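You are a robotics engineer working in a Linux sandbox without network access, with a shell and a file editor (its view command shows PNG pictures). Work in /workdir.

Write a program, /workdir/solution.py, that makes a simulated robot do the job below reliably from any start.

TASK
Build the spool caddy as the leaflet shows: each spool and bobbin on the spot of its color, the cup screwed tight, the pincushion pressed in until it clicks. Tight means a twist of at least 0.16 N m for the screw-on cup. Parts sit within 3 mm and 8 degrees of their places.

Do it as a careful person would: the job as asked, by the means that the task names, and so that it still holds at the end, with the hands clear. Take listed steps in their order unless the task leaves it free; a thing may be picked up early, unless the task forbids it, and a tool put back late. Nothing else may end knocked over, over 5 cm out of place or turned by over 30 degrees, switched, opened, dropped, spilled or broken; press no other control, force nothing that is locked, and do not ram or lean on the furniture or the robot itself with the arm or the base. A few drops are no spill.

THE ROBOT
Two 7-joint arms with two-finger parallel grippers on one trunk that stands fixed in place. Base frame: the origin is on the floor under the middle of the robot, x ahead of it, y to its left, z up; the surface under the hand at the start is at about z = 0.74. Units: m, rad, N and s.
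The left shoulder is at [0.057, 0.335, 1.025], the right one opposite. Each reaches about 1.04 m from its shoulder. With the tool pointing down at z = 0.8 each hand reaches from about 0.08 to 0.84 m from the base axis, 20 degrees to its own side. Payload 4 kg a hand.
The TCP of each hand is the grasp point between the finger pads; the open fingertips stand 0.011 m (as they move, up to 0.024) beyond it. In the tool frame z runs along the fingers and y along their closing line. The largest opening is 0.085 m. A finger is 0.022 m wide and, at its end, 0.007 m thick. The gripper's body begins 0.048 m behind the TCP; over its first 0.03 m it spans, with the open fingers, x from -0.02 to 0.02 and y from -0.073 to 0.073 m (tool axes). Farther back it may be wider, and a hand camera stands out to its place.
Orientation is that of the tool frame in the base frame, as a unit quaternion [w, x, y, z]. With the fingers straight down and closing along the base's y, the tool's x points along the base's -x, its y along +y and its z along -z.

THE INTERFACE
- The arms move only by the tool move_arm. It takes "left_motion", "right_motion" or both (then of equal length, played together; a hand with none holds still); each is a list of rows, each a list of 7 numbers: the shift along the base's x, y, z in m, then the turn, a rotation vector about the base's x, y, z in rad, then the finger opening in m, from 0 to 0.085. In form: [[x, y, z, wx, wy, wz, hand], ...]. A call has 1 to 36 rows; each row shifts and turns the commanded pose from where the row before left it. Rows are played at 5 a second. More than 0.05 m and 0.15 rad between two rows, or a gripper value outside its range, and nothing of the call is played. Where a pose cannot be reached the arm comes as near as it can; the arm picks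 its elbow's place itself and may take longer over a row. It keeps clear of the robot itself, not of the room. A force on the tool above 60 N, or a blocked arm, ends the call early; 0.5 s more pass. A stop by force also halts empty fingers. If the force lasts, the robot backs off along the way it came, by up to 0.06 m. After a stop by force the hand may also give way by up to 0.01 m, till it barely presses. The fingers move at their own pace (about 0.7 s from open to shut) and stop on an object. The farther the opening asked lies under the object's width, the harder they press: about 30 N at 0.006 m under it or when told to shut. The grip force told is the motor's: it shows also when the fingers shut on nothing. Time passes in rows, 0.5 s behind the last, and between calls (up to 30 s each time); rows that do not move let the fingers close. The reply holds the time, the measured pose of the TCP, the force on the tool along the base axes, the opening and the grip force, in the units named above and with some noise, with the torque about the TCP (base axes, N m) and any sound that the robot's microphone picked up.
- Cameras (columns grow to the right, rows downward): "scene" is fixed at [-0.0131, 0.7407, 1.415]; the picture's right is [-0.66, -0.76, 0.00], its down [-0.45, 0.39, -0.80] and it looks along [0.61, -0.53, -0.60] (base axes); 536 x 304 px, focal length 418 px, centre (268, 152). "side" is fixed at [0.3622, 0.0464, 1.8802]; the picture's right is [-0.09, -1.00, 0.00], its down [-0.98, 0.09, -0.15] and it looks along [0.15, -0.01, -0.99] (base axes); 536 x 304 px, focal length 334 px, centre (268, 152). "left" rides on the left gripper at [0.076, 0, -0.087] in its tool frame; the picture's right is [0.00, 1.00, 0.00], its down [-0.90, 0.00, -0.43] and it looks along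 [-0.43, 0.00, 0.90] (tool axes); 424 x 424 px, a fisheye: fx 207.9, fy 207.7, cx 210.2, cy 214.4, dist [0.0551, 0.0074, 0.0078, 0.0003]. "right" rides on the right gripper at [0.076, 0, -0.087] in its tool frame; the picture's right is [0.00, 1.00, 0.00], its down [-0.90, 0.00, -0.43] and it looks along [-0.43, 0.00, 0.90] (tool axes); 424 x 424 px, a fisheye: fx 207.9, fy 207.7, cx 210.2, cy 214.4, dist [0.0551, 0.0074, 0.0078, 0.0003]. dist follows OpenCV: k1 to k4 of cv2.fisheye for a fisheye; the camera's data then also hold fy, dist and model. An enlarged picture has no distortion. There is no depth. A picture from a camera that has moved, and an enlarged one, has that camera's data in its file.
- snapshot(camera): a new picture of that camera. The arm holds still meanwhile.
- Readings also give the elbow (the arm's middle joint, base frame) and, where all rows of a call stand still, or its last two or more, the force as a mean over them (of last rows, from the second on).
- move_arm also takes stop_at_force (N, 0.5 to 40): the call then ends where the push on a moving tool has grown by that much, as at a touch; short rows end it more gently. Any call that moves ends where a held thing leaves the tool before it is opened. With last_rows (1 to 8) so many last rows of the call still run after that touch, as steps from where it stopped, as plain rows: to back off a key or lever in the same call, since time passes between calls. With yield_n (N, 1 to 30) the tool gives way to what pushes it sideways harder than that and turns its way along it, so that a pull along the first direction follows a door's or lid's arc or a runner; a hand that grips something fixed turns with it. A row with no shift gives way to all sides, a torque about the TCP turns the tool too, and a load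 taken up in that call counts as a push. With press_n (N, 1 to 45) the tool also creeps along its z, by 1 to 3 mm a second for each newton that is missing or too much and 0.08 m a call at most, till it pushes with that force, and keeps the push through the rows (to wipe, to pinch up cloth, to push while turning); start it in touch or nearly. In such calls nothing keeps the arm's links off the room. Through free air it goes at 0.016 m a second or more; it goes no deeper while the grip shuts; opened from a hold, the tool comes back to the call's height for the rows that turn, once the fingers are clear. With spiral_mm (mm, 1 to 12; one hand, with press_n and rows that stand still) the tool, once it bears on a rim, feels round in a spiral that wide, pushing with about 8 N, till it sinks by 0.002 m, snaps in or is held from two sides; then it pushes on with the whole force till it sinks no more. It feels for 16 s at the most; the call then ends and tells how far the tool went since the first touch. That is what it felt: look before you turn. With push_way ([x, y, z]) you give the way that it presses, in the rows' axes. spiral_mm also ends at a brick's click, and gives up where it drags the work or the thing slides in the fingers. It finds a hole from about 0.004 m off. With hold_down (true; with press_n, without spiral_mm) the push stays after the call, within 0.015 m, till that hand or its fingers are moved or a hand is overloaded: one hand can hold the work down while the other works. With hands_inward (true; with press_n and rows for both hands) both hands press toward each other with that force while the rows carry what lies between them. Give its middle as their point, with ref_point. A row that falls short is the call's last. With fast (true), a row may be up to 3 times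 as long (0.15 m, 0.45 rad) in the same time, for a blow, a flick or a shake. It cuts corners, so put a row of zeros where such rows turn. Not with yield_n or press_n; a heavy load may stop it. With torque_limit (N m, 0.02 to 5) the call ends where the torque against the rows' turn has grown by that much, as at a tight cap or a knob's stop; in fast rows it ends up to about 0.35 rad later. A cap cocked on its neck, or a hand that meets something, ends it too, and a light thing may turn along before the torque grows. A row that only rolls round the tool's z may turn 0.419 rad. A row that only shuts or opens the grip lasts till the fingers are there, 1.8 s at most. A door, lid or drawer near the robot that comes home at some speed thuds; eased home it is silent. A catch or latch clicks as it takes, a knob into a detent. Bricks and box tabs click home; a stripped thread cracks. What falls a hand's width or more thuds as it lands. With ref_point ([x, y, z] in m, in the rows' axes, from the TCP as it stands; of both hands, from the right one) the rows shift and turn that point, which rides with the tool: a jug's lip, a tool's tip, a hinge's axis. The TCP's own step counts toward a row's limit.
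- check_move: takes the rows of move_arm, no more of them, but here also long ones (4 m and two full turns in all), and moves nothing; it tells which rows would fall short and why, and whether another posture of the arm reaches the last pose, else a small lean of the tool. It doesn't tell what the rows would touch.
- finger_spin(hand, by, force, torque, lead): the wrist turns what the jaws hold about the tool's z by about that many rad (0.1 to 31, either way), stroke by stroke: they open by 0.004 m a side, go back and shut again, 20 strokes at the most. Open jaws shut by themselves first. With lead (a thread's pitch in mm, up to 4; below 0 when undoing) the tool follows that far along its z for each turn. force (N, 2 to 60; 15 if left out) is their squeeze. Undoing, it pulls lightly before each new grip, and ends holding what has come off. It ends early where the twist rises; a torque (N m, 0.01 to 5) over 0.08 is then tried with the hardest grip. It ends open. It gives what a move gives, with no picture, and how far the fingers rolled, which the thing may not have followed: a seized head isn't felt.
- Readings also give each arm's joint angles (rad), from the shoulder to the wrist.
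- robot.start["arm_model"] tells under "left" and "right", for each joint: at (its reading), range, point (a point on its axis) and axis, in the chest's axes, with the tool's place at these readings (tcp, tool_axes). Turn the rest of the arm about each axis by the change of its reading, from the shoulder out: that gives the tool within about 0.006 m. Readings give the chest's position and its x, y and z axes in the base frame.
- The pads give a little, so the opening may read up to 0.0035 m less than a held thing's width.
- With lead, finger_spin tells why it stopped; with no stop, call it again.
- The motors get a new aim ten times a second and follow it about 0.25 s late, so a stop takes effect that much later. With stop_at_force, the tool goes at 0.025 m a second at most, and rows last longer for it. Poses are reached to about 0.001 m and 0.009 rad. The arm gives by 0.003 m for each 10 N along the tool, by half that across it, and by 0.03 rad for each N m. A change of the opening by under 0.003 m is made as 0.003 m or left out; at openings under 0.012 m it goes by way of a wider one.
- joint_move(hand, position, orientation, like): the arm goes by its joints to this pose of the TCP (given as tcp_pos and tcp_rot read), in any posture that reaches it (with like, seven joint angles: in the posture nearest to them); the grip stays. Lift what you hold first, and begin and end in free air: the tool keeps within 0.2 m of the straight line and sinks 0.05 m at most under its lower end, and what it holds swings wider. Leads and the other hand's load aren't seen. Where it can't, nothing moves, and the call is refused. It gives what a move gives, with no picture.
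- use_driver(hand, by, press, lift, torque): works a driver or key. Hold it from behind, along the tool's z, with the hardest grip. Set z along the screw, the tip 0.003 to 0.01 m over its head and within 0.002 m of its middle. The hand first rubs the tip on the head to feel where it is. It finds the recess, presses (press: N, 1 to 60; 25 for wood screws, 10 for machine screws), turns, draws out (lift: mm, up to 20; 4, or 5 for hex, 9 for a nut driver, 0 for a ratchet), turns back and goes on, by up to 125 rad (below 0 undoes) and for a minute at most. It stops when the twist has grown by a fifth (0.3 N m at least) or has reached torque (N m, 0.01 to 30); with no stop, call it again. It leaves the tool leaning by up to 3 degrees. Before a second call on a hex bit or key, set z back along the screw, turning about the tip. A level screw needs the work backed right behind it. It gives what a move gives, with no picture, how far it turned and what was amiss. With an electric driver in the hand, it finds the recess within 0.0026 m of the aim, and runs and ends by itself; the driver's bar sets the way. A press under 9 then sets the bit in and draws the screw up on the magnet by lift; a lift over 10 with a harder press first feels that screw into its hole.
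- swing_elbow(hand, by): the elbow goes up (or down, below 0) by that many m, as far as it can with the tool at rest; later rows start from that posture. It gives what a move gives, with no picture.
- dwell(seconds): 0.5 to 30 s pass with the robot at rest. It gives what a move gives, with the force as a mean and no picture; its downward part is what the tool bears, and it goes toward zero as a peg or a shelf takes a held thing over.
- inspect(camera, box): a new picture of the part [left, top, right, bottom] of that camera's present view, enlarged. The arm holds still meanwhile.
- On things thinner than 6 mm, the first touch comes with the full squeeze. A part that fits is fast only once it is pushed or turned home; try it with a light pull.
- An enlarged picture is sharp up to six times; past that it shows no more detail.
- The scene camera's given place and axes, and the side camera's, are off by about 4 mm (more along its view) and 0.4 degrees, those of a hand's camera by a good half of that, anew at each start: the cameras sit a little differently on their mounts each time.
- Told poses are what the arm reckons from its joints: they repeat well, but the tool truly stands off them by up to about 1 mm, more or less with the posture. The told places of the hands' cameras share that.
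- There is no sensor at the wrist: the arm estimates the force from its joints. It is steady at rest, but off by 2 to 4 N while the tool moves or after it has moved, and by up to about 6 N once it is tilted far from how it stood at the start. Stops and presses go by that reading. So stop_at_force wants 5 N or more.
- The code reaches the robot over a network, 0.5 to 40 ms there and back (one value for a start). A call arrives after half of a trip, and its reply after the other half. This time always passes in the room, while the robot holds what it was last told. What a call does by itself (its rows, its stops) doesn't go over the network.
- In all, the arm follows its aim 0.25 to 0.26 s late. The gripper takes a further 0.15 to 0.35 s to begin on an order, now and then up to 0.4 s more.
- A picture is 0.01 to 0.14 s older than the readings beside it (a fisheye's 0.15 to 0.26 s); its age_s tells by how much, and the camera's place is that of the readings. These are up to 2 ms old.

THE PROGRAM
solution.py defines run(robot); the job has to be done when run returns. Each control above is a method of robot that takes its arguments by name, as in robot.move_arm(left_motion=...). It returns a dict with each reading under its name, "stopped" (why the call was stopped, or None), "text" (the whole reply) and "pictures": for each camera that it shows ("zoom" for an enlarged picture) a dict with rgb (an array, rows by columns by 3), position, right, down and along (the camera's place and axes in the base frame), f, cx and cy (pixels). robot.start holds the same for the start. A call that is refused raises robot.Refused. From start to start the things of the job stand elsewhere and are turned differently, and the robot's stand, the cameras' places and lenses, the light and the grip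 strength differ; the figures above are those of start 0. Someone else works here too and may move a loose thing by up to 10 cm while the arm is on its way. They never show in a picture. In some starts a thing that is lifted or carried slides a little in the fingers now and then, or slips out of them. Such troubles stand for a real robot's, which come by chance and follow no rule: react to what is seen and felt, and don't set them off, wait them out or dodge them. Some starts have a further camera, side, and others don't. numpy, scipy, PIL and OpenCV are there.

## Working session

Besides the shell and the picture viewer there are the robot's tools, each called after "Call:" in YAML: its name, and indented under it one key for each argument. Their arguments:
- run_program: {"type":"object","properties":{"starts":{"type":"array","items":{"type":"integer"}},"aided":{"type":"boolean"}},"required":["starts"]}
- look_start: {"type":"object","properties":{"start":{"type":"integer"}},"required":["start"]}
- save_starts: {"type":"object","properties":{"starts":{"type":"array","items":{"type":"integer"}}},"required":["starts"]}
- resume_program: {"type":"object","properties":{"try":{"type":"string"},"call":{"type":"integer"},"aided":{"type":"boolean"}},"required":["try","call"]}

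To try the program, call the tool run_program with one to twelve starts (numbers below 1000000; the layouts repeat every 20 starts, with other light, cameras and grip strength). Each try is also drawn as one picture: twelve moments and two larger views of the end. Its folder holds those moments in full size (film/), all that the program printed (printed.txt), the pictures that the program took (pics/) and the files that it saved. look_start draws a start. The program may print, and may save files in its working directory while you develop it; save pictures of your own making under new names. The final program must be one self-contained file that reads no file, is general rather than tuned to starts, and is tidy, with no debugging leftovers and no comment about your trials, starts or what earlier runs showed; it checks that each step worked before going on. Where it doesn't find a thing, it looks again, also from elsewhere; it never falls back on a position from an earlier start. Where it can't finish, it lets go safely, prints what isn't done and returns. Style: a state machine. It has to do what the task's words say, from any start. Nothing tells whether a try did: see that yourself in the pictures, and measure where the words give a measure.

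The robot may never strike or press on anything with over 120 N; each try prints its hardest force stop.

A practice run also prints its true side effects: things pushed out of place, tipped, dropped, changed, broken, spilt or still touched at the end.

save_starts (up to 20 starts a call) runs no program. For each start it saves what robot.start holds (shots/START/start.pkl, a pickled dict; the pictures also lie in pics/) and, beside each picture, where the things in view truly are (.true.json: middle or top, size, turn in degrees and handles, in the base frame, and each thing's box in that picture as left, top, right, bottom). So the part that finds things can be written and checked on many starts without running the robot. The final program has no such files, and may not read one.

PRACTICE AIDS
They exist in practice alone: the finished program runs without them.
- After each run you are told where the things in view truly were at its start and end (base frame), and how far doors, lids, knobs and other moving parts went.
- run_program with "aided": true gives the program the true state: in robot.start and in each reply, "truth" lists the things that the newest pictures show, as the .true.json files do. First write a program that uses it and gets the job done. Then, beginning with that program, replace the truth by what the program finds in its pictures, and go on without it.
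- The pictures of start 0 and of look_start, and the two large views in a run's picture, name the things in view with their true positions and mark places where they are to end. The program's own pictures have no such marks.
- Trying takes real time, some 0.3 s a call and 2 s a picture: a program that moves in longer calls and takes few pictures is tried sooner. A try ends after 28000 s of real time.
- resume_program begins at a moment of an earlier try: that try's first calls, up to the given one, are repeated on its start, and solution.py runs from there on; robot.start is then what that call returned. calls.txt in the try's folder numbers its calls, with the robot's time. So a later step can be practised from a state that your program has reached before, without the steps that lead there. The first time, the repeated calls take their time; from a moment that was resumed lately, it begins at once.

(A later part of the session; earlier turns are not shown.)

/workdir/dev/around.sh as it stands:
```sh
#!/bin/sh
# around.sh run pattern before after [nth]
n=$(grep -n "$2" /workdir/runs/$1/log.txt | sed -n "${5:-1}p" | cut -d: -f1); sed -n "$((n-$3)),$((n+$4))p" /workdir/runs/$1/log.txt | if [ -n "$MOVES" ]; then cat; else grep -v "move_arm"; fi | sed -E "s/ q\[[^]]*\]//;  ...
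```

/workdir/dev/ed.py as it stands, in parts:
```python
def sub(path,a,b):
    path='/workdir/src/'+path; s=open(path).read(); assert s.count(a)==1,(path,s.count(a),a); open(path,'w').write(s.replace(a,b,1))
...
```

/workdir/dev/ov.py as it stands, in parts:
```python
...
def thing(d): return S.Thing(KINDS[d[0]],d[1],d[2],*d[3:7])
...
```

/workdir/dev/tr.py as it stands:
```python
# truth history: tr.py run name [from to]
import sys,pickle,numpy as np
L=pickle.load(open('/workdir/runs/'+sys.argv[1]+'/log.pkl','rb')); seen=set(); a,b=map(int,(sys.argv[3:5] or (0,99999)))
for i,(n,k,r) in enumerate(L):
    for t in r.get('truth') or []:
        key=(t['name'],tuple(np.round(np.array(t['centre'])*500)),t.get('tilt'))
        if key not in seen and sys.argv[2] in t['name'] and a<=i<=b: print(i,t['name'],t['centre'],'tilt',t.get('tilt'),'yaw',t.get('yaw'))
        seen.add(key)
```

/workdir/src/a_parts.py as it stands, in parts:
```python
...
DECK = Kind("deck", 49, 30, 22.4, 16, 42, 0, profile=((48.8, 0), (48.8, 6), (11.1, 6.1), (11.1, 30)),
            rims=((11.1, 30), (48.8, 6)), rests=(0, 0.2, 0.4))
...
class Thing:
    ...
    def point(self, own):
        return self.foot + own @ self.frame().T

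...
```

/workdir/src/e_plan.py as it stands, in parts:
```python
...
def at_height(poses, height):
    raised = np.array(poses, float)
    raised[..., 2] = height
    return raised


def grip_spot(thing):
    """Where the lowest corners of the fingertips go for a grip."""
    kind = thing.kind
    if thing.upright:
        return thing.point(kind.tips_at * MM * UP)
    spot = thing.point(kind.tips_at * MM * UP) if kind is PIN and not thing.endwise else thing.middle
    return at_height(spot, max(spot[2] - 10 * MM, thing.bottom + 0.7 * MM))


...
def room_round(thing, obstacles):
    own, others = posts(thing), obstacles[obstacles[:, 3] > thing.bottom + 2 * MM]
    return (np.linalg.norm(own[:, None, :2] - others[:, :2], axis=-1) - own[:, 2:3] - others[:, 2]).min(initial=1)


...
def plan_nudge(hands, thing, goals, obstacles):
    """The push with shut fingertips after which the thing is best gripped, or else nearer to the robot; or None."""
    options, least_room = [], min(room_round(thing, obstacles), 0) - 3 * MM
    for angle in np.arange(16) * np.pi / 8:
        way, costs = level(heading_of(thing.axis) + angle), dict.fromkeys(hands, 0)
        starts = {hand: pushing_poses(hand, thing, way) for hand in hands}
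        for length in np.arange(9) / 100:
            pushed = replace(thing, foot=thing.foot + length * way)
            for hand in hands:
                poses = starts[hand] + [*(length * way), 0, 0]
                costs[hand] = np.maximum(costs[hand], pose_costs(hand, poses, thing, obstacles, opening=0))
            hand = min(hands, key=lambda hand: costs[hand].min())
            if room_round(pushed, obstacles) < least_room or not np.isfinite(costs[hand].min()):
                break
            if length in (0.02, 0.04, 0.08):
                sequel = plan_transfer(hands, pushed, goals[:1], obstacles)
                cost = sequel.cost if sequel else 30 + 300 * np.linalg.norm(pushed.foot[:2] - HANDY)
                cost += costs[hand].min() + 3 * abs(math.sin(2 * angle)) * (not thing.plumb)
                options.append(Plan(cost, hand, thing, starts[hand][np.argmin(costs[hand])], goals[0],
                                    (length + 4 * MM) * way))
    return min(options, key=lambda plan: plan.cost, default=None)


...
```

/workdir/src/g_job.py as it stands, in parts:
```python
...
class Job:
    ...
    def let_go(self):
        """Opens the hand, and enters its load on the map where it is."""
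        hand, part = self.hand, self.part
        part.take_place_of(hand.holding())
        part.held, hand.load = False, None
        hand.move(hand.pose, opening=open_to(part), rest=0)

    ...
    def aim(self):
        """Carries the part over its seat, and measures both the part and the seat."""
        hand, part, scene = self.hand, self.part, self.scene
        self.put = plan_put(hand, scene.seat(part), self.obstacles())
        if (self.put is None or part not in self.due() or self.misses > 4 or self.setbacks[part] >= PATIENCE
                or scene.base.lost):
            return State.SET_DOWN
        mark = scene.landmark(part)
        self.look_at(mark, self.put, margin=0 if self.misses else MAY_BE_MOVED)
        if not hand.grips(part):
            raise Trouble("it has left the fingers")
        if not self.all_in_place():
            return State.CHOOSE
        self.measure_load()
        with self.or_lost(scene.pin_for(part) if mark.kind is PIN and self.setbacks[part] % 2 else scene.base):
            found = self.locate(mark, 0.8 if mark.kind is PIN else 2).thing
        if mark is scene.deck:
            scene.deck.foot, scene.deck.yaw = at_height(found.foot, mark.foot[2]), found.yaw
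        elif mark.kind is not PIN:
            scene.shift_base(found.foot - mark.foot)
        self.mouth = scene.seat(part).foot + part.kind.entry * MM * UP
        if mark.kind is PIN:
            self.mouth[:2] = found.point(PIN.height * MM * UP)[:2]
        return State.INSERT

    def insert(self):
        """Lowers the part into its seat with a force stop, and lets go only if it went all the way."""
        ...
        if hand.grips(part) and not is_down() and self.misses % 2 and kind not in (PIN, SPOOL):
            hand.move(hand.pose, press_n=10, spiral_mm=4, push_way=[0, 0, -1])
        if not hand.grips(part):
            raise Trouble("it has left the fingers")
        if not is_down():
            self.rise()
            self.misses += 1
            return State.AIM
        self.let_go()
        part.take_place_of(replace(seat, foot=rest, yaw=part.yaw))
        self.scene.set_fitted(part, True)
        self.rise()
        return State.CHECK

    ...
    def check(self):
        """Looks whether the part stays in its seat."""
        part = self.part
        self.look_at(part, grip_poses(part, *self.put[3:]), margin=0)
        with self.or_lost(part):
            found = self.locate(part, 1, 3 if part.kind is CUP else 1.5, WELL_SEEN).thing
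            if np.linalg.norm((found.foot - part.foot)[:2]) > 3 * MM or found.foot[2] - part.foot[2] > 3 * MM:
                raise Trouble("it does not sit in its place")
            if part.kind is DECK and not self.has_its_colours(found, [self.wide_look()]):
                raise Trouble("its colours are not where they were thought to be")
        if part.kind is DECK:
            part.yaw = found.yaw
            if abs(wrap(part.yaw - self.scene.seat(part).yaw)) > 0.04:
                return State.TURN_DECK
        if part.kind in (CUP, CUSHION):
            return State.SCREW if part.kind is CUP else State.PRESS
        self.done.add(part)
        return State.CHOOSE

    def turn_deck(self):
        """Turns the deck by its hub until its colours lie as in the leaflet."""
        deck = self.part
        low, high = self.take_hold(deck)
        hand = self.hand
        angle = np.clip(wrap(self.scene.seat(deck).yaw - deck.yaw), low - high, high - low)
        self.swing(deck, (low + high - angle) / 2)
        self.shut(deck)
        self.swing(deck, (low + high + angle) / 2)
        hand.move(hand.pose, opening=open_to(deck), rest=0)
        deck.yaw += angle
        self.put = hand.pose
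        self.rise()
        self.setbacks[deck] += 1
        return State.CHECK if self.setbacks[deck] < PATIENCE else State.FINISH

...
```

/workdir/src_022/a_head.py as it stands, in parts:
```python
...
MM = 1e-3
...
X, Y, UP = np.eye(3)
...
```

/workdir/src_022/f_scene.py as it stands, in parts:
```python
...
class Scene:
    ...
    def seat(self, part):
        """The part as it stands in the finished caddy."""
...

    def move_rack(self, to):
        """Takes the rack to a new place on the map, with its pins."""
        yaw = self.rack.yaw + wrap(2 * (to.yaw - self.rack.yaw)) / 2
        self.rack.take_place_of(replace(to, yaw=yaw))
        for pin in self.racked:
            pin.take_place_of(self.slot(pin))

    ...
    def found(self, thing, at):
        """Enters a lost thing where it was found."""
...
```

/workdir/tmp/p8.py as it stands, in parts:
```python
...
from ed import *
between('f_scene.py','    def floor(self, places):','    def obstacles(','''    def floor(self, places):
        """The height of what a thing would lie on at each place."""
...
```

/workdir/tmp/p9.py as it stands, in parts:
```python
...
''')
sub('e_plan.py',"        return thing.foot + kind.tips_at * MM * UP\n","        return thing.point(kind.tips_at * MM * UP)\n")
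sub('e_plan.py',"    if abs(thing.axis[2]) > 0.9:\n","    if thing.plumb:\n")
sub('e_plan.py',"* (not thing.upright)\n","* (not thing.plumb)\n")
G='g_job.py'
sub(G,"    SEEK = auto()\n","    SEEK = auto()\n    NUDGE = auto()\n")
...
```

Call:
run_program:
  starts: [113,106,109,111]
  aided: true

```text
start 113: the program ran to its end; ended at 1040 s after 550 calls; force stops 0; side effects: none; picture: runs/026_start113/film.png
truly, at the start (base frame, m): caddy base middle [0.475, -0.041, 0.815], turned -71.0 degrees; spool pin middle [0.528, 0.275, 0.778], turned -86.0 degrees; quilting spool middle [0.615, 0.291, 0.762], turned 133.0 degrees; plastic bobbin middle [0.557, -0.251, 0.746], turned 119.0 degrees; spool pin middle [0.53, 0.239, 0.778], turned -86.0 degrees; quilting spool middle [0.797, 0.399, 0.762], turned -157.0 degrees; plastic bobbin middle [0.637, -0.012, 0.746], turned -41.0 degrees; spool pin middle [0.533, 0.203, 0.778], turned -86.0 degrees; quilting spool middle [0.692, -0.017, 0.762], turned -95.0 degrees; plastic bobbin middle [0.855, -0.347, 0.746], turned 51.0 degrees; spool pin middle [0.535, 0.167, 0.778], turned -86.0 degrees; quilting spool middle [0.721, 0.249, 0.762], turned 30.0 degrees; plastic bobbin middle [0.401, -0.282, 0.746], turned -37.0 degrees; spool pin middle [0.537, 0.131, 0.778], turned -86.0 degrees; quilting spool middle [0.658, 0.222, 0.762], turned 95.0 degrees; plastic bobbin middle [0.611, -0.298, 0.746], turned 169.0 degrees
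truly, at the end (base frame, m): caddy base middle [0.475, -0.041, 0.815], turned -71.0 degrees; spool pin middle [0.409, -0.063, 0.78], turned 125.0 degrees; quilting spool middle [0.409, -0.063, 0.784], turned -123.0 degrees; plastic bobbin middle [0.557, -0.251, 0.746], turned 119.0 degrees; quilting spool middle [0.477, -0.108, 0.784], turned -126.0 degrees; plastic bobbin middle [0.637, -0.012, 0.746], turned -41.0 degrees; quilting spool middle [0.542, -0.062, 0.784], turned 13.0 degrees; plastic bobbin middle [0.855, -0.347, 0.746], turned 51.0 degrees; spool pin middle [0.476, -0.108, 0.78], turned -86.0 degrees; quilting spool middle [0.515, 0.015, 0.784], turned 31.0 degrees; plastic bobbin middle [0.401, -0.282, 0.746], turned -37.0 degrees; quilting spool middle [0.433, 0.016, 0.784], turned 29.0 degrees; plastic bobbin middle [0.611, -0.298, 0.746], turned 169.0 degrees; turned column middle [0.475, -0.04, 0.804], turned -41.0 degrees; bobbin deck middle [0.436, -0.134, 0.788], turned -71.0 degrees; screw-on cup middle [0.773, -0.442, 0.754], turned 113.0 degrees
aim (pin): the left arm stopped: let go for practice
aim (pin): the left arm stopped: let go for practice
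aim (pin): the left arm stopped: let go for practice
aim (red spool): the left arm stopped: let go for practice
aim (red spool): the pin does not show where it was expected
insert (purple spool): the left arm stopped: let go for practice
aim (column): the right arm stopped: let go for practice
aim (deck): the right arm stopped: let go for practice
The deck is nowhere to be seen.
The deck is nowhere to be seen.
Not done: deck, red bobbin, yellow bobbin, green bobbin, blue bobbin, purple bobbin, cup, pincushion

start 106: the program ran to its end; ended at 1519 s after 769 calls; force stops 0; side effects: none; picture: runs/026_start106/film.png
truly, at the start (base frame, m): caddy base middle [0.609, -0.098, 0.815], turned -91.0 degrees; spool pin middle [0.571, 0.269, 0.778], turned -112.0 degrees; quilting spool middle [0.702, 0.345, 0.762], turned 46.0 degrees; plastic bobbin middle [0.494, -0.325, 0.746], turned 76.0 degrees; spool pin middle [0.558, 0.236, 0.778], turned -112.0 degrees; quilting spool middle [0.708, 0.15, 0.762], turned 172.0 degrees; plastic bobbin middle [0.426, -0.061, 0.746], turned 120.0 degrees; spool pin middle [0.545, 0.202, 0.778], turned -112.0 degrees; quilting spool middle [0.777, 0.182, 0.762], turned -2.0 degrees; plastic bobbin middle [0.774, -0.513, 0.746], turned -9.0 degrees; spool pin middle [0.531, 0.169, 0.778], turned -112.0 degrees; quilting spool middle [0.526, 0.056, 0.762], turned -118.0 degrees; plastic bobbin middle [0.502, -0.226, 0.746], turned -97.0 degrees; spool pin middle [0.518, 0.135, 0.778], turned -112.0 degrees; quilting spool middle [0.662, 0.071, 0.762], turned -45.0 degrees; plastic bobbin middle [0.592, -0.52, 0.746], turned 44.0 degrees
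truly, at the end (base frame, m): caddy base middle [0.609, -0.098, 0.815], turned -92.0 degrees; quilting spool middle [0.54, -0.096, 0.784], turned 67.0 degrees; plastic bobbin middle [0.581, -0.117, 0.859], turned 152.0 degrees; quilting spool middle [0.586, -0.163, 0.784], turned 178.0 degrees; plastic bobbin middle [0.62, -0.131, 0.859], turned -133.0 degrees; spool pin middle [0.664, -0.14, 0.78], turned 161.0 degrees; quilting spool middle [0.664, -0.141, 0.784], turned -19.0 degrees; plastic bobbin middle [0.645, -0.098, 0.859], turned 67.0 degrees; quilting spool middle [0.666, -0.059, 0.784], turned -156.0 degrees; plastic bobbin middle [0.62, -0.065, 0.859], turned -16.0 degrees; quilting spool middle [0.59, -0.031, 0.784], turned -33.0 degrees; plastic bobbin middle [0.582, -0.077, 0.859], turned 27.0 degrees; turned column middle [0.609, -0.098, 0.804], turned -92.0 degrees; bobbin deck middle [0.609, -0.098, 0.862], turned -90.0 degrees; screw-on cup middle [0.609, -0.098, 0.892], turned -104.0 degrees; caddy pincushion middle [0.609, -0.098, 0.916], turned 10.0 degrees
grip (pin): the right arm stopped: let go for practice
aim (pin): the right arm stopped: let go for practice
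aim (pin): the left arm stopped: let go for practice
aim (pin): the left arm stopped: let go for practice
The red spool is no longer where it was.
aim (yellow spool): the left arm stopped: let go for practice
aim (blue spool): the right arm stopped: let go for practice
aim (purple spool): the left arm stopped: let go for practice
aim (column): the right arm stopped: let go for practice
aim (red bobbin): the right arm stopped: let go for practice
grip (yellow bobbin): the right arm stopped: let go for practice
aim (green bobbin): the right arm stopped: let go for practice
insert (blue bobbin): the right arm stopped: let go for practice
aim (cup): the right arm stopped: let go for practice
aim (pincushion): the left arm stopped: let go for practice
The caddy is built.

start 109: the program ran to its end; ended at 1698 s after 848 calls; force stops 0; side effects: none; picture: runs/026_start109/film.png
truly, at the start (base frame, m): caddy base middle [0.644, -0.014, 0.815], turned -93.0 degrees; spool pin middle [0.635, 0.282, 0.778], turned -78.0 degrees; quilting spool middle [0.772, 0.223, 0.762], turned 50.0 degrees; plastic bobbin middle [0.629, -0.173, 0.746], turned -144.0 degrees; spool pin middle [0.642, 0.247, 0.778], turned -78.0 degrees; quilting spool middle [0.492, 0.164, 0.762], turned -139.0 degrees; plastic bobbin middle [0.77, -0.157, 0.746], turned -113.0 degrees; spool pin middle [0.65, 0.212, 0.778], turned -78.0 degrees; quilting spool middle [0.739, 0.462, 0.762], turned -150.0 degrees; plastic bobbin middle [0.737, -0.428, 0.746], turned -80.0 degrees; spool pin middle [0.657, 0.176, 0.778], turned -78.0 degrees; quilting spool middle [0.745, 0.306, 0.762], turned -45.0 degrees; plastic bobbin middle [0.688, -0.219, 0.746], turned 139.0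 degrees; spool pin middle [0.665, 0.141, 0.778], turned -78.0 degrees; quilting spool middle [0.656, 0.43, 0.762], turned -163.0 degrees; plastic bobbin middle [0.509, 0.069, 0.746], turned 143.0 degrees
truly, at the end (base frame, m): caddy base middle [0.644, -0.014, 0.815], turned -95.0 degrees; spool pin middle [0.628, 0.053, 0.78], turned 63.0 degrees; quilting spool middle [0.574, -0.008, 0.784], turned 75.0 degrees; plastic bobbin middle [0.613, -0.031, 0.859], turned -134.0 degrees; quilting spool middle [0.617, -0.077, 0.784], turned -138.0 degrees; plastic bobbin middle [0.651, -0.047, 0.859], turned 100.0 degrees; quilting spool middle [0.695, -0.059, 0.784], turned -115.0 degrees; plastic bobbin middle [0.678, -0.016, 0.859], turned -28.0 degrees; spool pin middle [0.695, -0.059, 0.78], turned 43.0 degrees; quilting spool middle [0.702, 0.021, 0.784], turned 118.0 degrees; plastic bobbin middle [0.767, -0.036, 0.746], turned 83.0 degrees; quilting spool middle [0.627, 0.053, 0.784], turned -166.0 degrees; plastic bobbin middle [0.618, 0.01, 0.859], turned 152.0 degrees; turned column middle [0.644, -0.013, 0.804], turned 112.0 degrees; bobbin deck middle [0.644, -0.013, 0.862], turned -96.0 degrees; screw-on cup middle [0.644, -0.014, 0.892], turned -70.0 degrees
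aim (pin): the left arm fell short of its pose
aim (pin): the left arm stopped: let go for practice
aim (pin): the left arm stopped: let go for practice
aim (pin): the left arm stopped: let go for practice
aim (pin): the left arm stopped: let go for practice
grip (pin): the fingers did not close on the pin
aim (blue spool): the left arm stopped: let go for practice
aim (column): the right arm stopped: let go for practice
The blue bobbin is no longer where it was.
aim (deck): the left arm stopped: let go for practice
aim (yellow bobbin): the right arm stopped: let go for practice
aim (green bobbin): the right arm stopped: let go for practice
aim (blue bobbin): the right arm stopped: let go for practice
aim (cup): the right arm stopped: let go for practice
approach (cup): the cup does not show where it was expected
aim (pincushion): the left arm stopped: let go for practice
approach (pincushion): the pincushion does not show where it was expected
The caddy is built.

start 111: the program ran to its end; ended at 1440 s after 762 calls; force stops 0; side effects: none; picture: runs/026_start111/film.png
truly, at the start (base frame, m): caddy base middle [0.642, 0.104, 0.815], turned -176.0 degrees; spool pin middle [0.66, 0.386, 0.778], turned -95.0 degrees; quilting spool middle [0.5, 0.011, 0.762], turned 2.0 degrees; plastic bobbin middle [0.774, -0.185, 0.746], turned 154.0 degrees; spool pin middle [0.657, 0.35, 0.778], turned -95.0 degrees; quilting spool middle [0.48, 0.133, 0.762], turned -33.0 degrees; plastic bobbin middle [0.466, -0.043, 0.746], turned 161.0 degrees; spool pin middle [0.654, 0.314, 0.778], turned -95.0 degrees; quilting spool middle [0.579, 0.492, 0.762], turned 65.0 degrees; plastic bobbin middle [0.527, -0.072, 0.746], turned 55.0 degrees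; spool pin middle [0.651, 0.278, 0.778], turned -95.0 degrees; quilting spool middle [0.738, 0.379, 0.762], turned -108.0 degrees; plastic bobbin middle [0.472, -0.135, 0.746], turned -34.0 degrees; spool pin middle [0.648, 0.242, 0.778], turned -95.0 degrees; quilting spool middle [0.455, 0.469, 0.762], turned 106.0 degrees; plastic bobbin middle [0.568, -0.208, 0.746], turned 123.0 degrees
truly, at the end (base frame, m): caddy base middle [0.643, 0.104, 0.815], turned -177.0 degrees; quilting spool middle [0.638, 0.174, 0.784], turned 97.0 degrees; plastic bobbin middle [0.621, 0.13, 0.859], turned 154.0 degrees; spool pin middle [0.638, 0.173, 0.78], turned -77.0 degrees; quilting spool middle [0.575, 0.122, 0.784], turned -12.0 degrees; plastic bobbin middle [0.61, 0.091, 0.859], turned -145.0 degrees; quilting spool middle [0.605, 0.047, 0.784], turned 64.0 degrees; plastic bobbin middle [0.645, 0.069, 0.859], turned 20.0 degrees; quilting spool middle [0.686, 0.051, 0.784], turned -127.0 degrees; plastic bobbin middle [0.677, 0.095, 0.859], turned -136.0 degrees; quilting spool middle [0.707, 0.131, 0.784], turned -175.0 degrees; plastic bobbin middle [0.661, 0.133, 0.859], turned -132.0 degrees; turned column middle [0.642, 0.104, 0.804], turned -134.0 degrees; bobbin deck middle [0.643, 0.104, 0.862], turned -176.0 degrees; screw-on cup middle [0.643, 0.104, 0.892], turned -87.0 degrees; caddy pincushion middle [0.643, 0.104, 0.916], turned -11.0 degrees
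aim (pin): the left arm stopped: let go for practice
aim (pin): the left arm stopped: let go for practice
grip (red spool): the fingers did not close on the red spool
aim (red spool): the left arm stopped: let go for practice
aim (purple spool): the left arm stopped: let go for practice
aim (red bobbin): the right arm stopped: let go for practice
grip (yellow bobbin): the left arm stopped: let go for practice
insert (green bobbin): the left arm stopped: let go for practice
aim (blue bobbin): the left arm stopped: let go for practice
aim (pincushion): the left arm stopped: let go for practice
The caddy is built.
```

```bash
cd /workdir; dev/around.sh 026_start109 "INJECTED blue bobbin" 3 40 | cut -c1-150; python3 dev/tr.py 026_start109 bobbin 540 800 | tail -20
```

```text
== aim blue bobbin right load z=0.8105 tilt=-0.20
   INJECTED blue bobbin aim
!! aim (blue bobbin): the right arm stopped: let go for practice
== recover blue bobbin right load z=0.9119 tilt=-0.20
== choose blue bobbin right
== seek blue bobbin right
  #606 snapshot 'right'}
  #608 snapshot 'right'}
  #610 snapshot 'right'}
    S blue bobbin 0.93 [0.605, -0.215, 0.0, 0.132]
  #612 inspect 'right'
    M blue bobbin q=0.87 d=[0.4, 0.5, -0.0] at=[0.6059, -0.2145, 0.74] ax=[0.0, 0.0, 1.0] dyaw=0.000
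    M blue bobbin q=0.53 d=[3.8, -2.6, -0.0] at=[0.6122, -0.2226, 0.7502] ax=[-0.482, 0.876, 0.0] dyaw=-0.022
    M blue bobbin q=0.87 d=[-0.0, 0.0, -0.0] at=[0.6059, -0.2145, 0.74] ax=[0.0, 0.0, 1.0] dyaw=0.000
   FOUND blue bobbin [0.606, -0.215, 0.746] [0.0, 0.0, 1.0] False
== choose blue bobbin right
   plan blue bobbin right [0.606, -0.217, 0.769, 1.858, 0.25] lean 0.00  
== approach blue bobbin right
  #614 snapshot 'right'}
  #615 inspect 'right'
    M blue bobbin q=0.87 d=[-0.8, 0.1, -0.0] at=[0.6051, -0.2144, 0.74] ax=[0.0, 0.0, 1.0] dyaw=0.000
== grip blue bobbin right
== aim blue bobbin right load z=0.8101 tilt=0.25
  #621 snapshot 'right'}
  #622 inspect 'right'
    M blue bobbin q=0.83 d=[-0.5, -0.5, -1.1] at=[0.6298, -0.1133, 0.9218] ax=[-0.004, 0.012, 1.0] dyaw=-0.000
  #623 inspect 'right'
    M deck q=0.89 d=[-0.2, 0.1, -0.4] at=[0.6442, -0.0138, 0.8466] ax=[0.0, 0.0, 1.0] dyaw=-0.003
== insert blue bobbin right load z=0.9218 tilt=0.26
626 plastic bobbin [0.679, -0.017, 0.859] tilt 1 yaw -27.0
626 plastic bobbin [0.658, 0.019, 0.859] tilt 179 yaw 142.0
627 plastic bobbin [0.658, 0.019, 0.859] tilt 180 yaw 142.0
638 plastic bobbin [0.509, 0.069, 0.816] tilt 0 yaw 143.0
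639 plastic bobbin [0.616, 0.008, 0.929] tilt 0 yaw 160.0
643 plastic bobbin [0.617, 0.009, 0.9] tilt 0 yaw 160.0
644 plastic bobbin [0.617, 0.009, 0.881] tilt 0 yaw 160.0
645 plastic bobbin [0.615, -0.033, 0.859] tilt 2 yaw -132.0
645 plastic bobbin [0.652, -0.048, 0.86] tilt 178 yaw 102.0
645 plastic bobbin [0.678, -0.017, 0.86] tilt 2 yaw -27.0
645 plastic bobbin [0.657, 0.019, 0.859] tilt 178 yaw 142.0
645 plastic bobbin [0.617, 0.008, 0.858] tilt 1 yaw 160.0
646 plastic bobbin [0.678, -0.017, 0.859] tilt 0 yaw -27.0
646 plastic bobbin [0.618, 0.008, 0.859] tilt 0 yaw 160.0
658 plastic bobbin [0.614, -0.032, 0.859] tilt 0 yaw -132.0
658 plastic bobbin [0.765, -0.035, 0.747] tilt 7 yaw 89.0
659 plastic bobbin [0.767, -0.036, 0.746] tilt 0 yaw 83.0
741 bobbin deck [0.644, -0.013, 0.862] tilt 0 yaw -94.0
761 plastic bobbin [0.613, -0.031, 0.859] tilt 0 yaw -134.0
761 plastic bobbin [0.618, 0.01, 0.859] tilt 0 yaw 152.0
```

```bash
cd /workdir; MOVES=1 dev/around.sh 026_start109 "#638 " 3 48 | cut -c1-150; python3 dev/tr.py 026_start109 "" 643 660 | grep -v spool | tail -22
```

```text
  #635 l n=3  t=1179.0 p[0.5108, 0.0696, 0.836] F[1.9, -0.4, -0.8] Tz-0.01 op0.0299 g0.0  
  #636 l n=3 {'saf': 8} t=1182.5 p[0.5101, 0.0692, 0.7667] F[0.7, -0.7, -0.3] Tz-0.03 op0.0299 g0.0  
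  #637 l n=1  t=1183.8 p[0.5101, 0.0691, 0.7669] F[0.7, -0.7, 0.3] Tz-0.03 op0.0204 g30.8  
  #638 l n=6  t=1185.5 p[0.5103, 0.0692, 0.8377] F[0.5, -0.7, 0.1] Tz-0.21 op0.0204 g30.7  
== aim purple bobbin left load z=0.8108 tilt=-0.00
  #639 l n=10  t=1188.3 p[0.6178, 0.0088, 0.9501] F[1.0, 0.0, -0.5] Tz-0.24 op0.0204 g31.5  
  #640 snapshot 'left'}
  #641 inspect 'left'
    M purple bobbin q=0.77 d=[-0.3, 0.5, -1.1] at=[0.6175, 0.0094, 0.9221] ax=[0.003, -0.007, 1.0] dyaw=0.000
  #642 inspect 'left'
    M deck q=0.87 d=[1.0, 1.0, -0.5] at=[0.6453, -0.0128, 0.8465] ax=[0.0, 0.0, 1.0] dyaw=-0.002
== insert purple bobbin left load z=0.9221 tilt=0.01
  #643 l n=3  t=1190.0 p[0.6183, 0.0093, 0.9207] F[1.2, -0.4, -1.8] Tz0.04 op0.0204 g30.5  
  #644 l n=2 {'saf': 8} t=1191.4 p[0.6187, 0.0092, 0.9019] F[-0.3, -0.3, -0.5] Tz0.05 op0.0204 g30.7  
  #645 l n=8 {'saf': 8} t=1193.6 p[0.6188, 0.0084, 0.8795] F[-1.4, -0.6, 2.4] Tz-0.05 op0.0204 g30.7  
    R purple bobbin dz=[0.2, -0.6, -1.5]
  #646 l n=1  t=1194.7 p[0.6187, 0.0086, 0.8774] F[0.0, -1.3, -0.2] Tz-0.14 op0.0313 g0.0  
  #647 l n=6  t=1196.4 p[0.6187, 0.0091, 0.9489] F[0.7, -1.1, 0.1] Tz-0.05 op0.0313 g0.0  
== check purple bobbin left
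  #648 l n=3  t=1197.6 p[0.6187, 0.0091, 0.9493] F[0.6, -0.7, -0.5] Tz-0.07 op0.0313 g0.1  
  #649 inspect 'left'
    M purple bobbin q=0.82 d=[0.4, -0.7, -0.7] at=[0.6189, 0.0088, 0.8523] ax=[0.0, 0.0, 1.0] dyaw=0.000
== choose purple bobbin left
  #650 l n=16  t=1201.6 p[0.4196, 0.4498, 1.0798] F[0.2, 0.4, -2.1] Tz-0.09 op0.0853 g0.0  
   plan cup right [0.506, -0.401, 0.776, -0.158, -0.2] lean 0.00  
== approach cup right
  #651 r n=10  t=1204.2 p[0.5059, -0.4008, 0.8457] F[-0.1, -1.4, 0.5] Tz-0.22 op0.0585 g0.0  
  #652 snapshot 'right'}
  #653 inspect 'right'
    M cup q=0.88 d=[-1.3, 0.7, -0.5] at=[0.5037, -0.4003, 0.7395] ax=[0.0, 0.0, 1.0] dyaw=0.000
== grip cup right
  #654 r n=3  t=1205.5 p[0.5052, -0.4004, 0.8458] F[-0.3, -1.2, 0.3] Tz-0.19 op0.0585 g0.0  
  #655 r n=3 {'saf': 8} t=1209.1 p[0.505, -0.401, 0.7761] F[0.9, -1.1, 1.1] Tz-0.21 op0.0585 g0.0  
  #656 r n=1  t=1210.7 p[0.505, -0.401, 0.7763] F[0.8, -1.2, 1.2] Tz-0.21 op0.049 g30.9  
  #657 r n=6  t=1212.4 p[0.5047, -0.4, 0.8465] F[0.3, -0.6, -1.5] Tz-0.28 op0.049 g29.9  
== aim cup right load z=0.8102 tilt=-0.20
  #658 r n=22  t=1217.6 p[0.6398, -0.027, 0.9778] F[-0.6, -2.1, 0.2] Tz-0.16 op0.0571 g0.1  thud, thud
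  #659 r n=1  t=1218.9 p[0.6397, -0.0269, 0.978] F[-0.6, -2.1, 0.2] Tz-0.17 op0.0 g24.9  
   INJECTED cup aim
!! aim (cup): the right arm stopped: let go for practice
== recover cup right load z=0.9417 tilt=-0.20
  #660 r n=2  t=1219.8 p[0.6397, -0.0269, 0.9779] F[-0.6, -2.2, 0.2] Tz-0.17 op0.0 g25.6  
  #661 r n=1  t=1221.1 p[0.6397, -0.027, 0.978] F[-0.6, -2.1, 0.2] Tz-0.17 op0.0585 g0.0  
  #662 r n=6  t=1222.9 p[0.64, -0.0273, 1.0485] F[-0.3, 0.1, 0.8] Tz-0.28 op0.0585 g0.1  
== choose cup right
== seek cup right
  #663 r n=26  t=1229.1 p[0.6051, -0.0702, 0.9725] F[-1.2, 0.3, 0.4] Tz-0.16 op0.0853 g0.0  
  #664 inspect 'right'
  #665 r n=22  t=1234.4 p[0.5992, 0.0229, 0.9515] F[-0.4, -0.1, 0.1] Tz-0.19 op0.0853 g0.0  
  #666 snapshot 'right'}
  #667 r n=18  t=1238.5 p[0.5799, -0.046, 0.9518] F[-1.3, -1.2, 1.3] Tz-0.09 op0.0853 g0.0  
  #668 snapshot 'right'}
643 plastic bobbin [0.617, 0.009, 0.9] tilt 0 yaw 160.0
644 plastic bobbin [0.617, 0.009, 0.881] tilt 0 yaw 160.0
645 plastic bobbin [0.615, -0.033, 0.859] tilt 2 yaw -132.0
645 plastic bobbin [0.652, -0.048, 0.86] tilt 178 yaw 102.0
645 plastic bobbin [0.678, -0.017, 0.86] tilt 2 yaw -27.0
645 plastic bobbin [0.657, 0.019, 0.859] tilt 178 yaw 142.0
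645 plastic bobbin [0.617, 0.008, 0.858] tilt 1 yaw 160.0
646 plastic bobbin [0.678, -0.017, 0.859] tilt 0 yaw -27.0
646 plastic bobbin [0.618, 0.008, 0.859] tilt 0 yaw 160.0
657 screw-on cup [0.503, -0.4, 0.825] tilt 0 yaw 78.0
658 plastic bobbin [0.614, -0.032, 0.859] tilt 0 yaw -132.0
658 plastic bobbin [0.765, -0.035, 0.747] tilt 7 yaw 89.0
658 turned column [0.645, -0.014, 0.804] tilt 180 yaw 114.0
658 screw-on cup [0.662, -0.149, 0.759] tilt 54 yaw -79.0
658 caddy leaflet [0.918, 0.037, 0.873] tilt 0 yaw -90.0
659 plastic bobbin [0.767, -0.036, 0.746] tilt 0 yaw 83.0
659 screw-on cup [0.65, -0.132, 0.759] tilt 53 yaw -102.0
```

```bash
cd /workdir; python3 - <<'E'
import sys; sys.path.insert(0,'dev')
from ed import *
sub('e_plan.py','''        return thing.point(kind.tips_at * MM * UP)
    spot''','''        over_bobbins = 4 * (kind is DECK and thing.fitted)
        return thing.point((kind.tips_at + over_bobbins) * MM * UP)
    spot''')
sub('f_scene.py','''    def move_rack(self, to):''','''    def turn_deck(self, yaw):
        """Turns the deck on the map, with its bobbins."""
        self.deck.yaw = yaw
        for bobbin in self.bobbins:
            if bobbin.fitted:
                bobbin.foot = self.seat(bobbin).foot

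    def move_rack(self, to):''')
sub('g_job.py','''            scene.deck.foot, scene.deck.yaw = at_height(found.foot, mark.foot[2]), found.yaw
''','''            scene.deck.foot = at_height(found.foot, mark.foot[2])
            scene.turn_deck(found.yaw)
''')
sub('g_job.py','''            part.yaw = found.yaw
''','''            self.scene.turn_deck(found.yaw)
''')
sub('g_job.py','''        deck.yaw += angle
''','''        self.scene.turn_deck(deck.yaw + angle)
''')
sub('g_job.py','''            self.let_go()
            part.lost = True
        if not hand.load and part''','''            self.let_go()
            part.lost = True
            if not self.scene.cup.fitted:   # what falls on the loose deck may turn it, or throw a bobbin off
                self.done -= {self.scene.deck, *self.scene.bobbins}
        if not hand.load and part''')
sub('e_plan.py','''    options, least_room = [], min(room_round(thing, obstacles), 0) - 3 * MM
    for angle in np.arange(16) * np.pi / 8:''','''    options, least_room = [], min(room_round(thing, obstacles), 0) - 3 * MM
    for angle in [] if thing.fitted else np.arange(16) * np.pi / 8:''')
E
MOVES=1 dev/around.sh 026_start113 "pin does not show" 8 22 | cut -c1-150;  grep -E "== nudge|endwise|spiral" runs/026*/log.txt | cut -c1-150
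```

```text
  #284 l n=6  t=489.1 p[0.3961, -0.0823, 0.9124] F[1.8, -1.5, -0.7] Tz0.13 op0.0307 g31.0  
== aim red spool left load z=0.8824 tilt=0.96
  #285 l n=4  t=490.5 p[0.4011, -0.0746, 0.8694] F[2.6, 0.2, -1.0] Tz0.28 op0.0307 g30.6  
  #286 snapshot 'left'}
  #287 inspect 'left'
    M red spool q=0.83 d=[0.6, 0.6, -0.2] at=[0.4092, -0.0617, 0.839] ax=[0.006, -0.005, 1.0] dyaw=-0.000
  #288 inspect 'left'
    M pin q=0.25 d=[-0.2, 0.2, 0.0] at=[0.4094, -0.0621, 0.748] ax=[0.068, -0.031, 0.997] dyaw=-0.000
!! aim (red spool): the pin does not show where it was expected
== recover red spool left load z=0.8390 tilt=0.95
  #289 l n=2  t=491.9 p[0.4013, -0.0747, 0.8695] F[2.8, 0.3, -1.0] Tz0.28 op0.0307 g30.9  
  #290 l n=6  t=493.6 p[0.4017, -0.0741, 0.9396] F[3.0, -0.7, -0.1] Tz0.41 op0.0307 g30.4  
== choose red spool left load z=0.9092 tilt=0.95
== seek pin left load z=0.9092 tilt=0.95
  #291 l n=24  t=499.0 p[0.398, -0.0463, 0.8623] F[1.1, 1.4, -0.8] Tz0.14 op0.0307 g31.0  
  #292 inspect 'left'
    M pin q=0.85 d=[-0.3, -0.2, -0.0] at=[0.4093, -0.0624, 0.748] ax=[0.095, -0.019, 0.995] dyaw=-0.000
    M pin q=0.89 d=[-0.1, 0.1, -0.0] at=[0.4092, -0.0623, 0.748] ax=[0.096, -0.021, 0.995] dyaw=0.000
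   FOUND pin [0.412, -0.063, 0.78] [0.1, -0.02, 1.0] True
== choose red spool left load z=0.8321 tilt=0.95
== aim red spool left load z=0.8321 tilt=0.95
== set_down red spool left load z=0.8321 tilt=0.95
  #293 l n=21  t=504.1 p[0.462, -0.1975, 0.8441] F[2.3, 0.0, -1.2] Tz-0.21 op0.0307 g31.0  
  #294 snapshot 'left'}
  #295 l n=3 {'saf': 8} t=507.6 p[0.4619, -0.1987, 0.7748] F[1.1, -0.8, -1.0] Tz-0.11 op0.0307 g30.7  
  #296 l n=1  t=508.8 p[0.4619, -0.1986, 0.7748] F[1.0, -0.6, -1.1] Tz-0.13 op0.0407 g0.0  
  #297 l n=6  t=510.5 p[0.4615, -0.1986, 0.8451] F[1.8, 0.3, -1.3] Tz-0.16 op0.0407 g0.0  
== choose red spool left
== seek red spool left
  #298 l n=13  t=513.8 p[0.4975, -0.1601, 0.952] F[0.2, -0.2, -1.2] Tz-0.03 op0.0851 g0.0  
  #299 snapshot 'left'}
runs/026_start106/log.txt:  #420 move_arm r n=2 {'press_n': 10, 'spiral_mm': 4, 'push_way': [0, 0, -1]} t=795.1 p[0.6099, -0.0976, 0.8875] F[-1.5, 0.6
runs/026_start109/log.txt:   plan pin left [0.63, 0.237, 0.779, 0.75, -0.0] lean 1.57 endwise 
runs/026_start109/log.txt:== nudge column right
runs/026_start111/log.txt:   plan purple spool left [0.663, 0.118, 0.791, -2.111, 0.2] lean 1.57 endwise 
```

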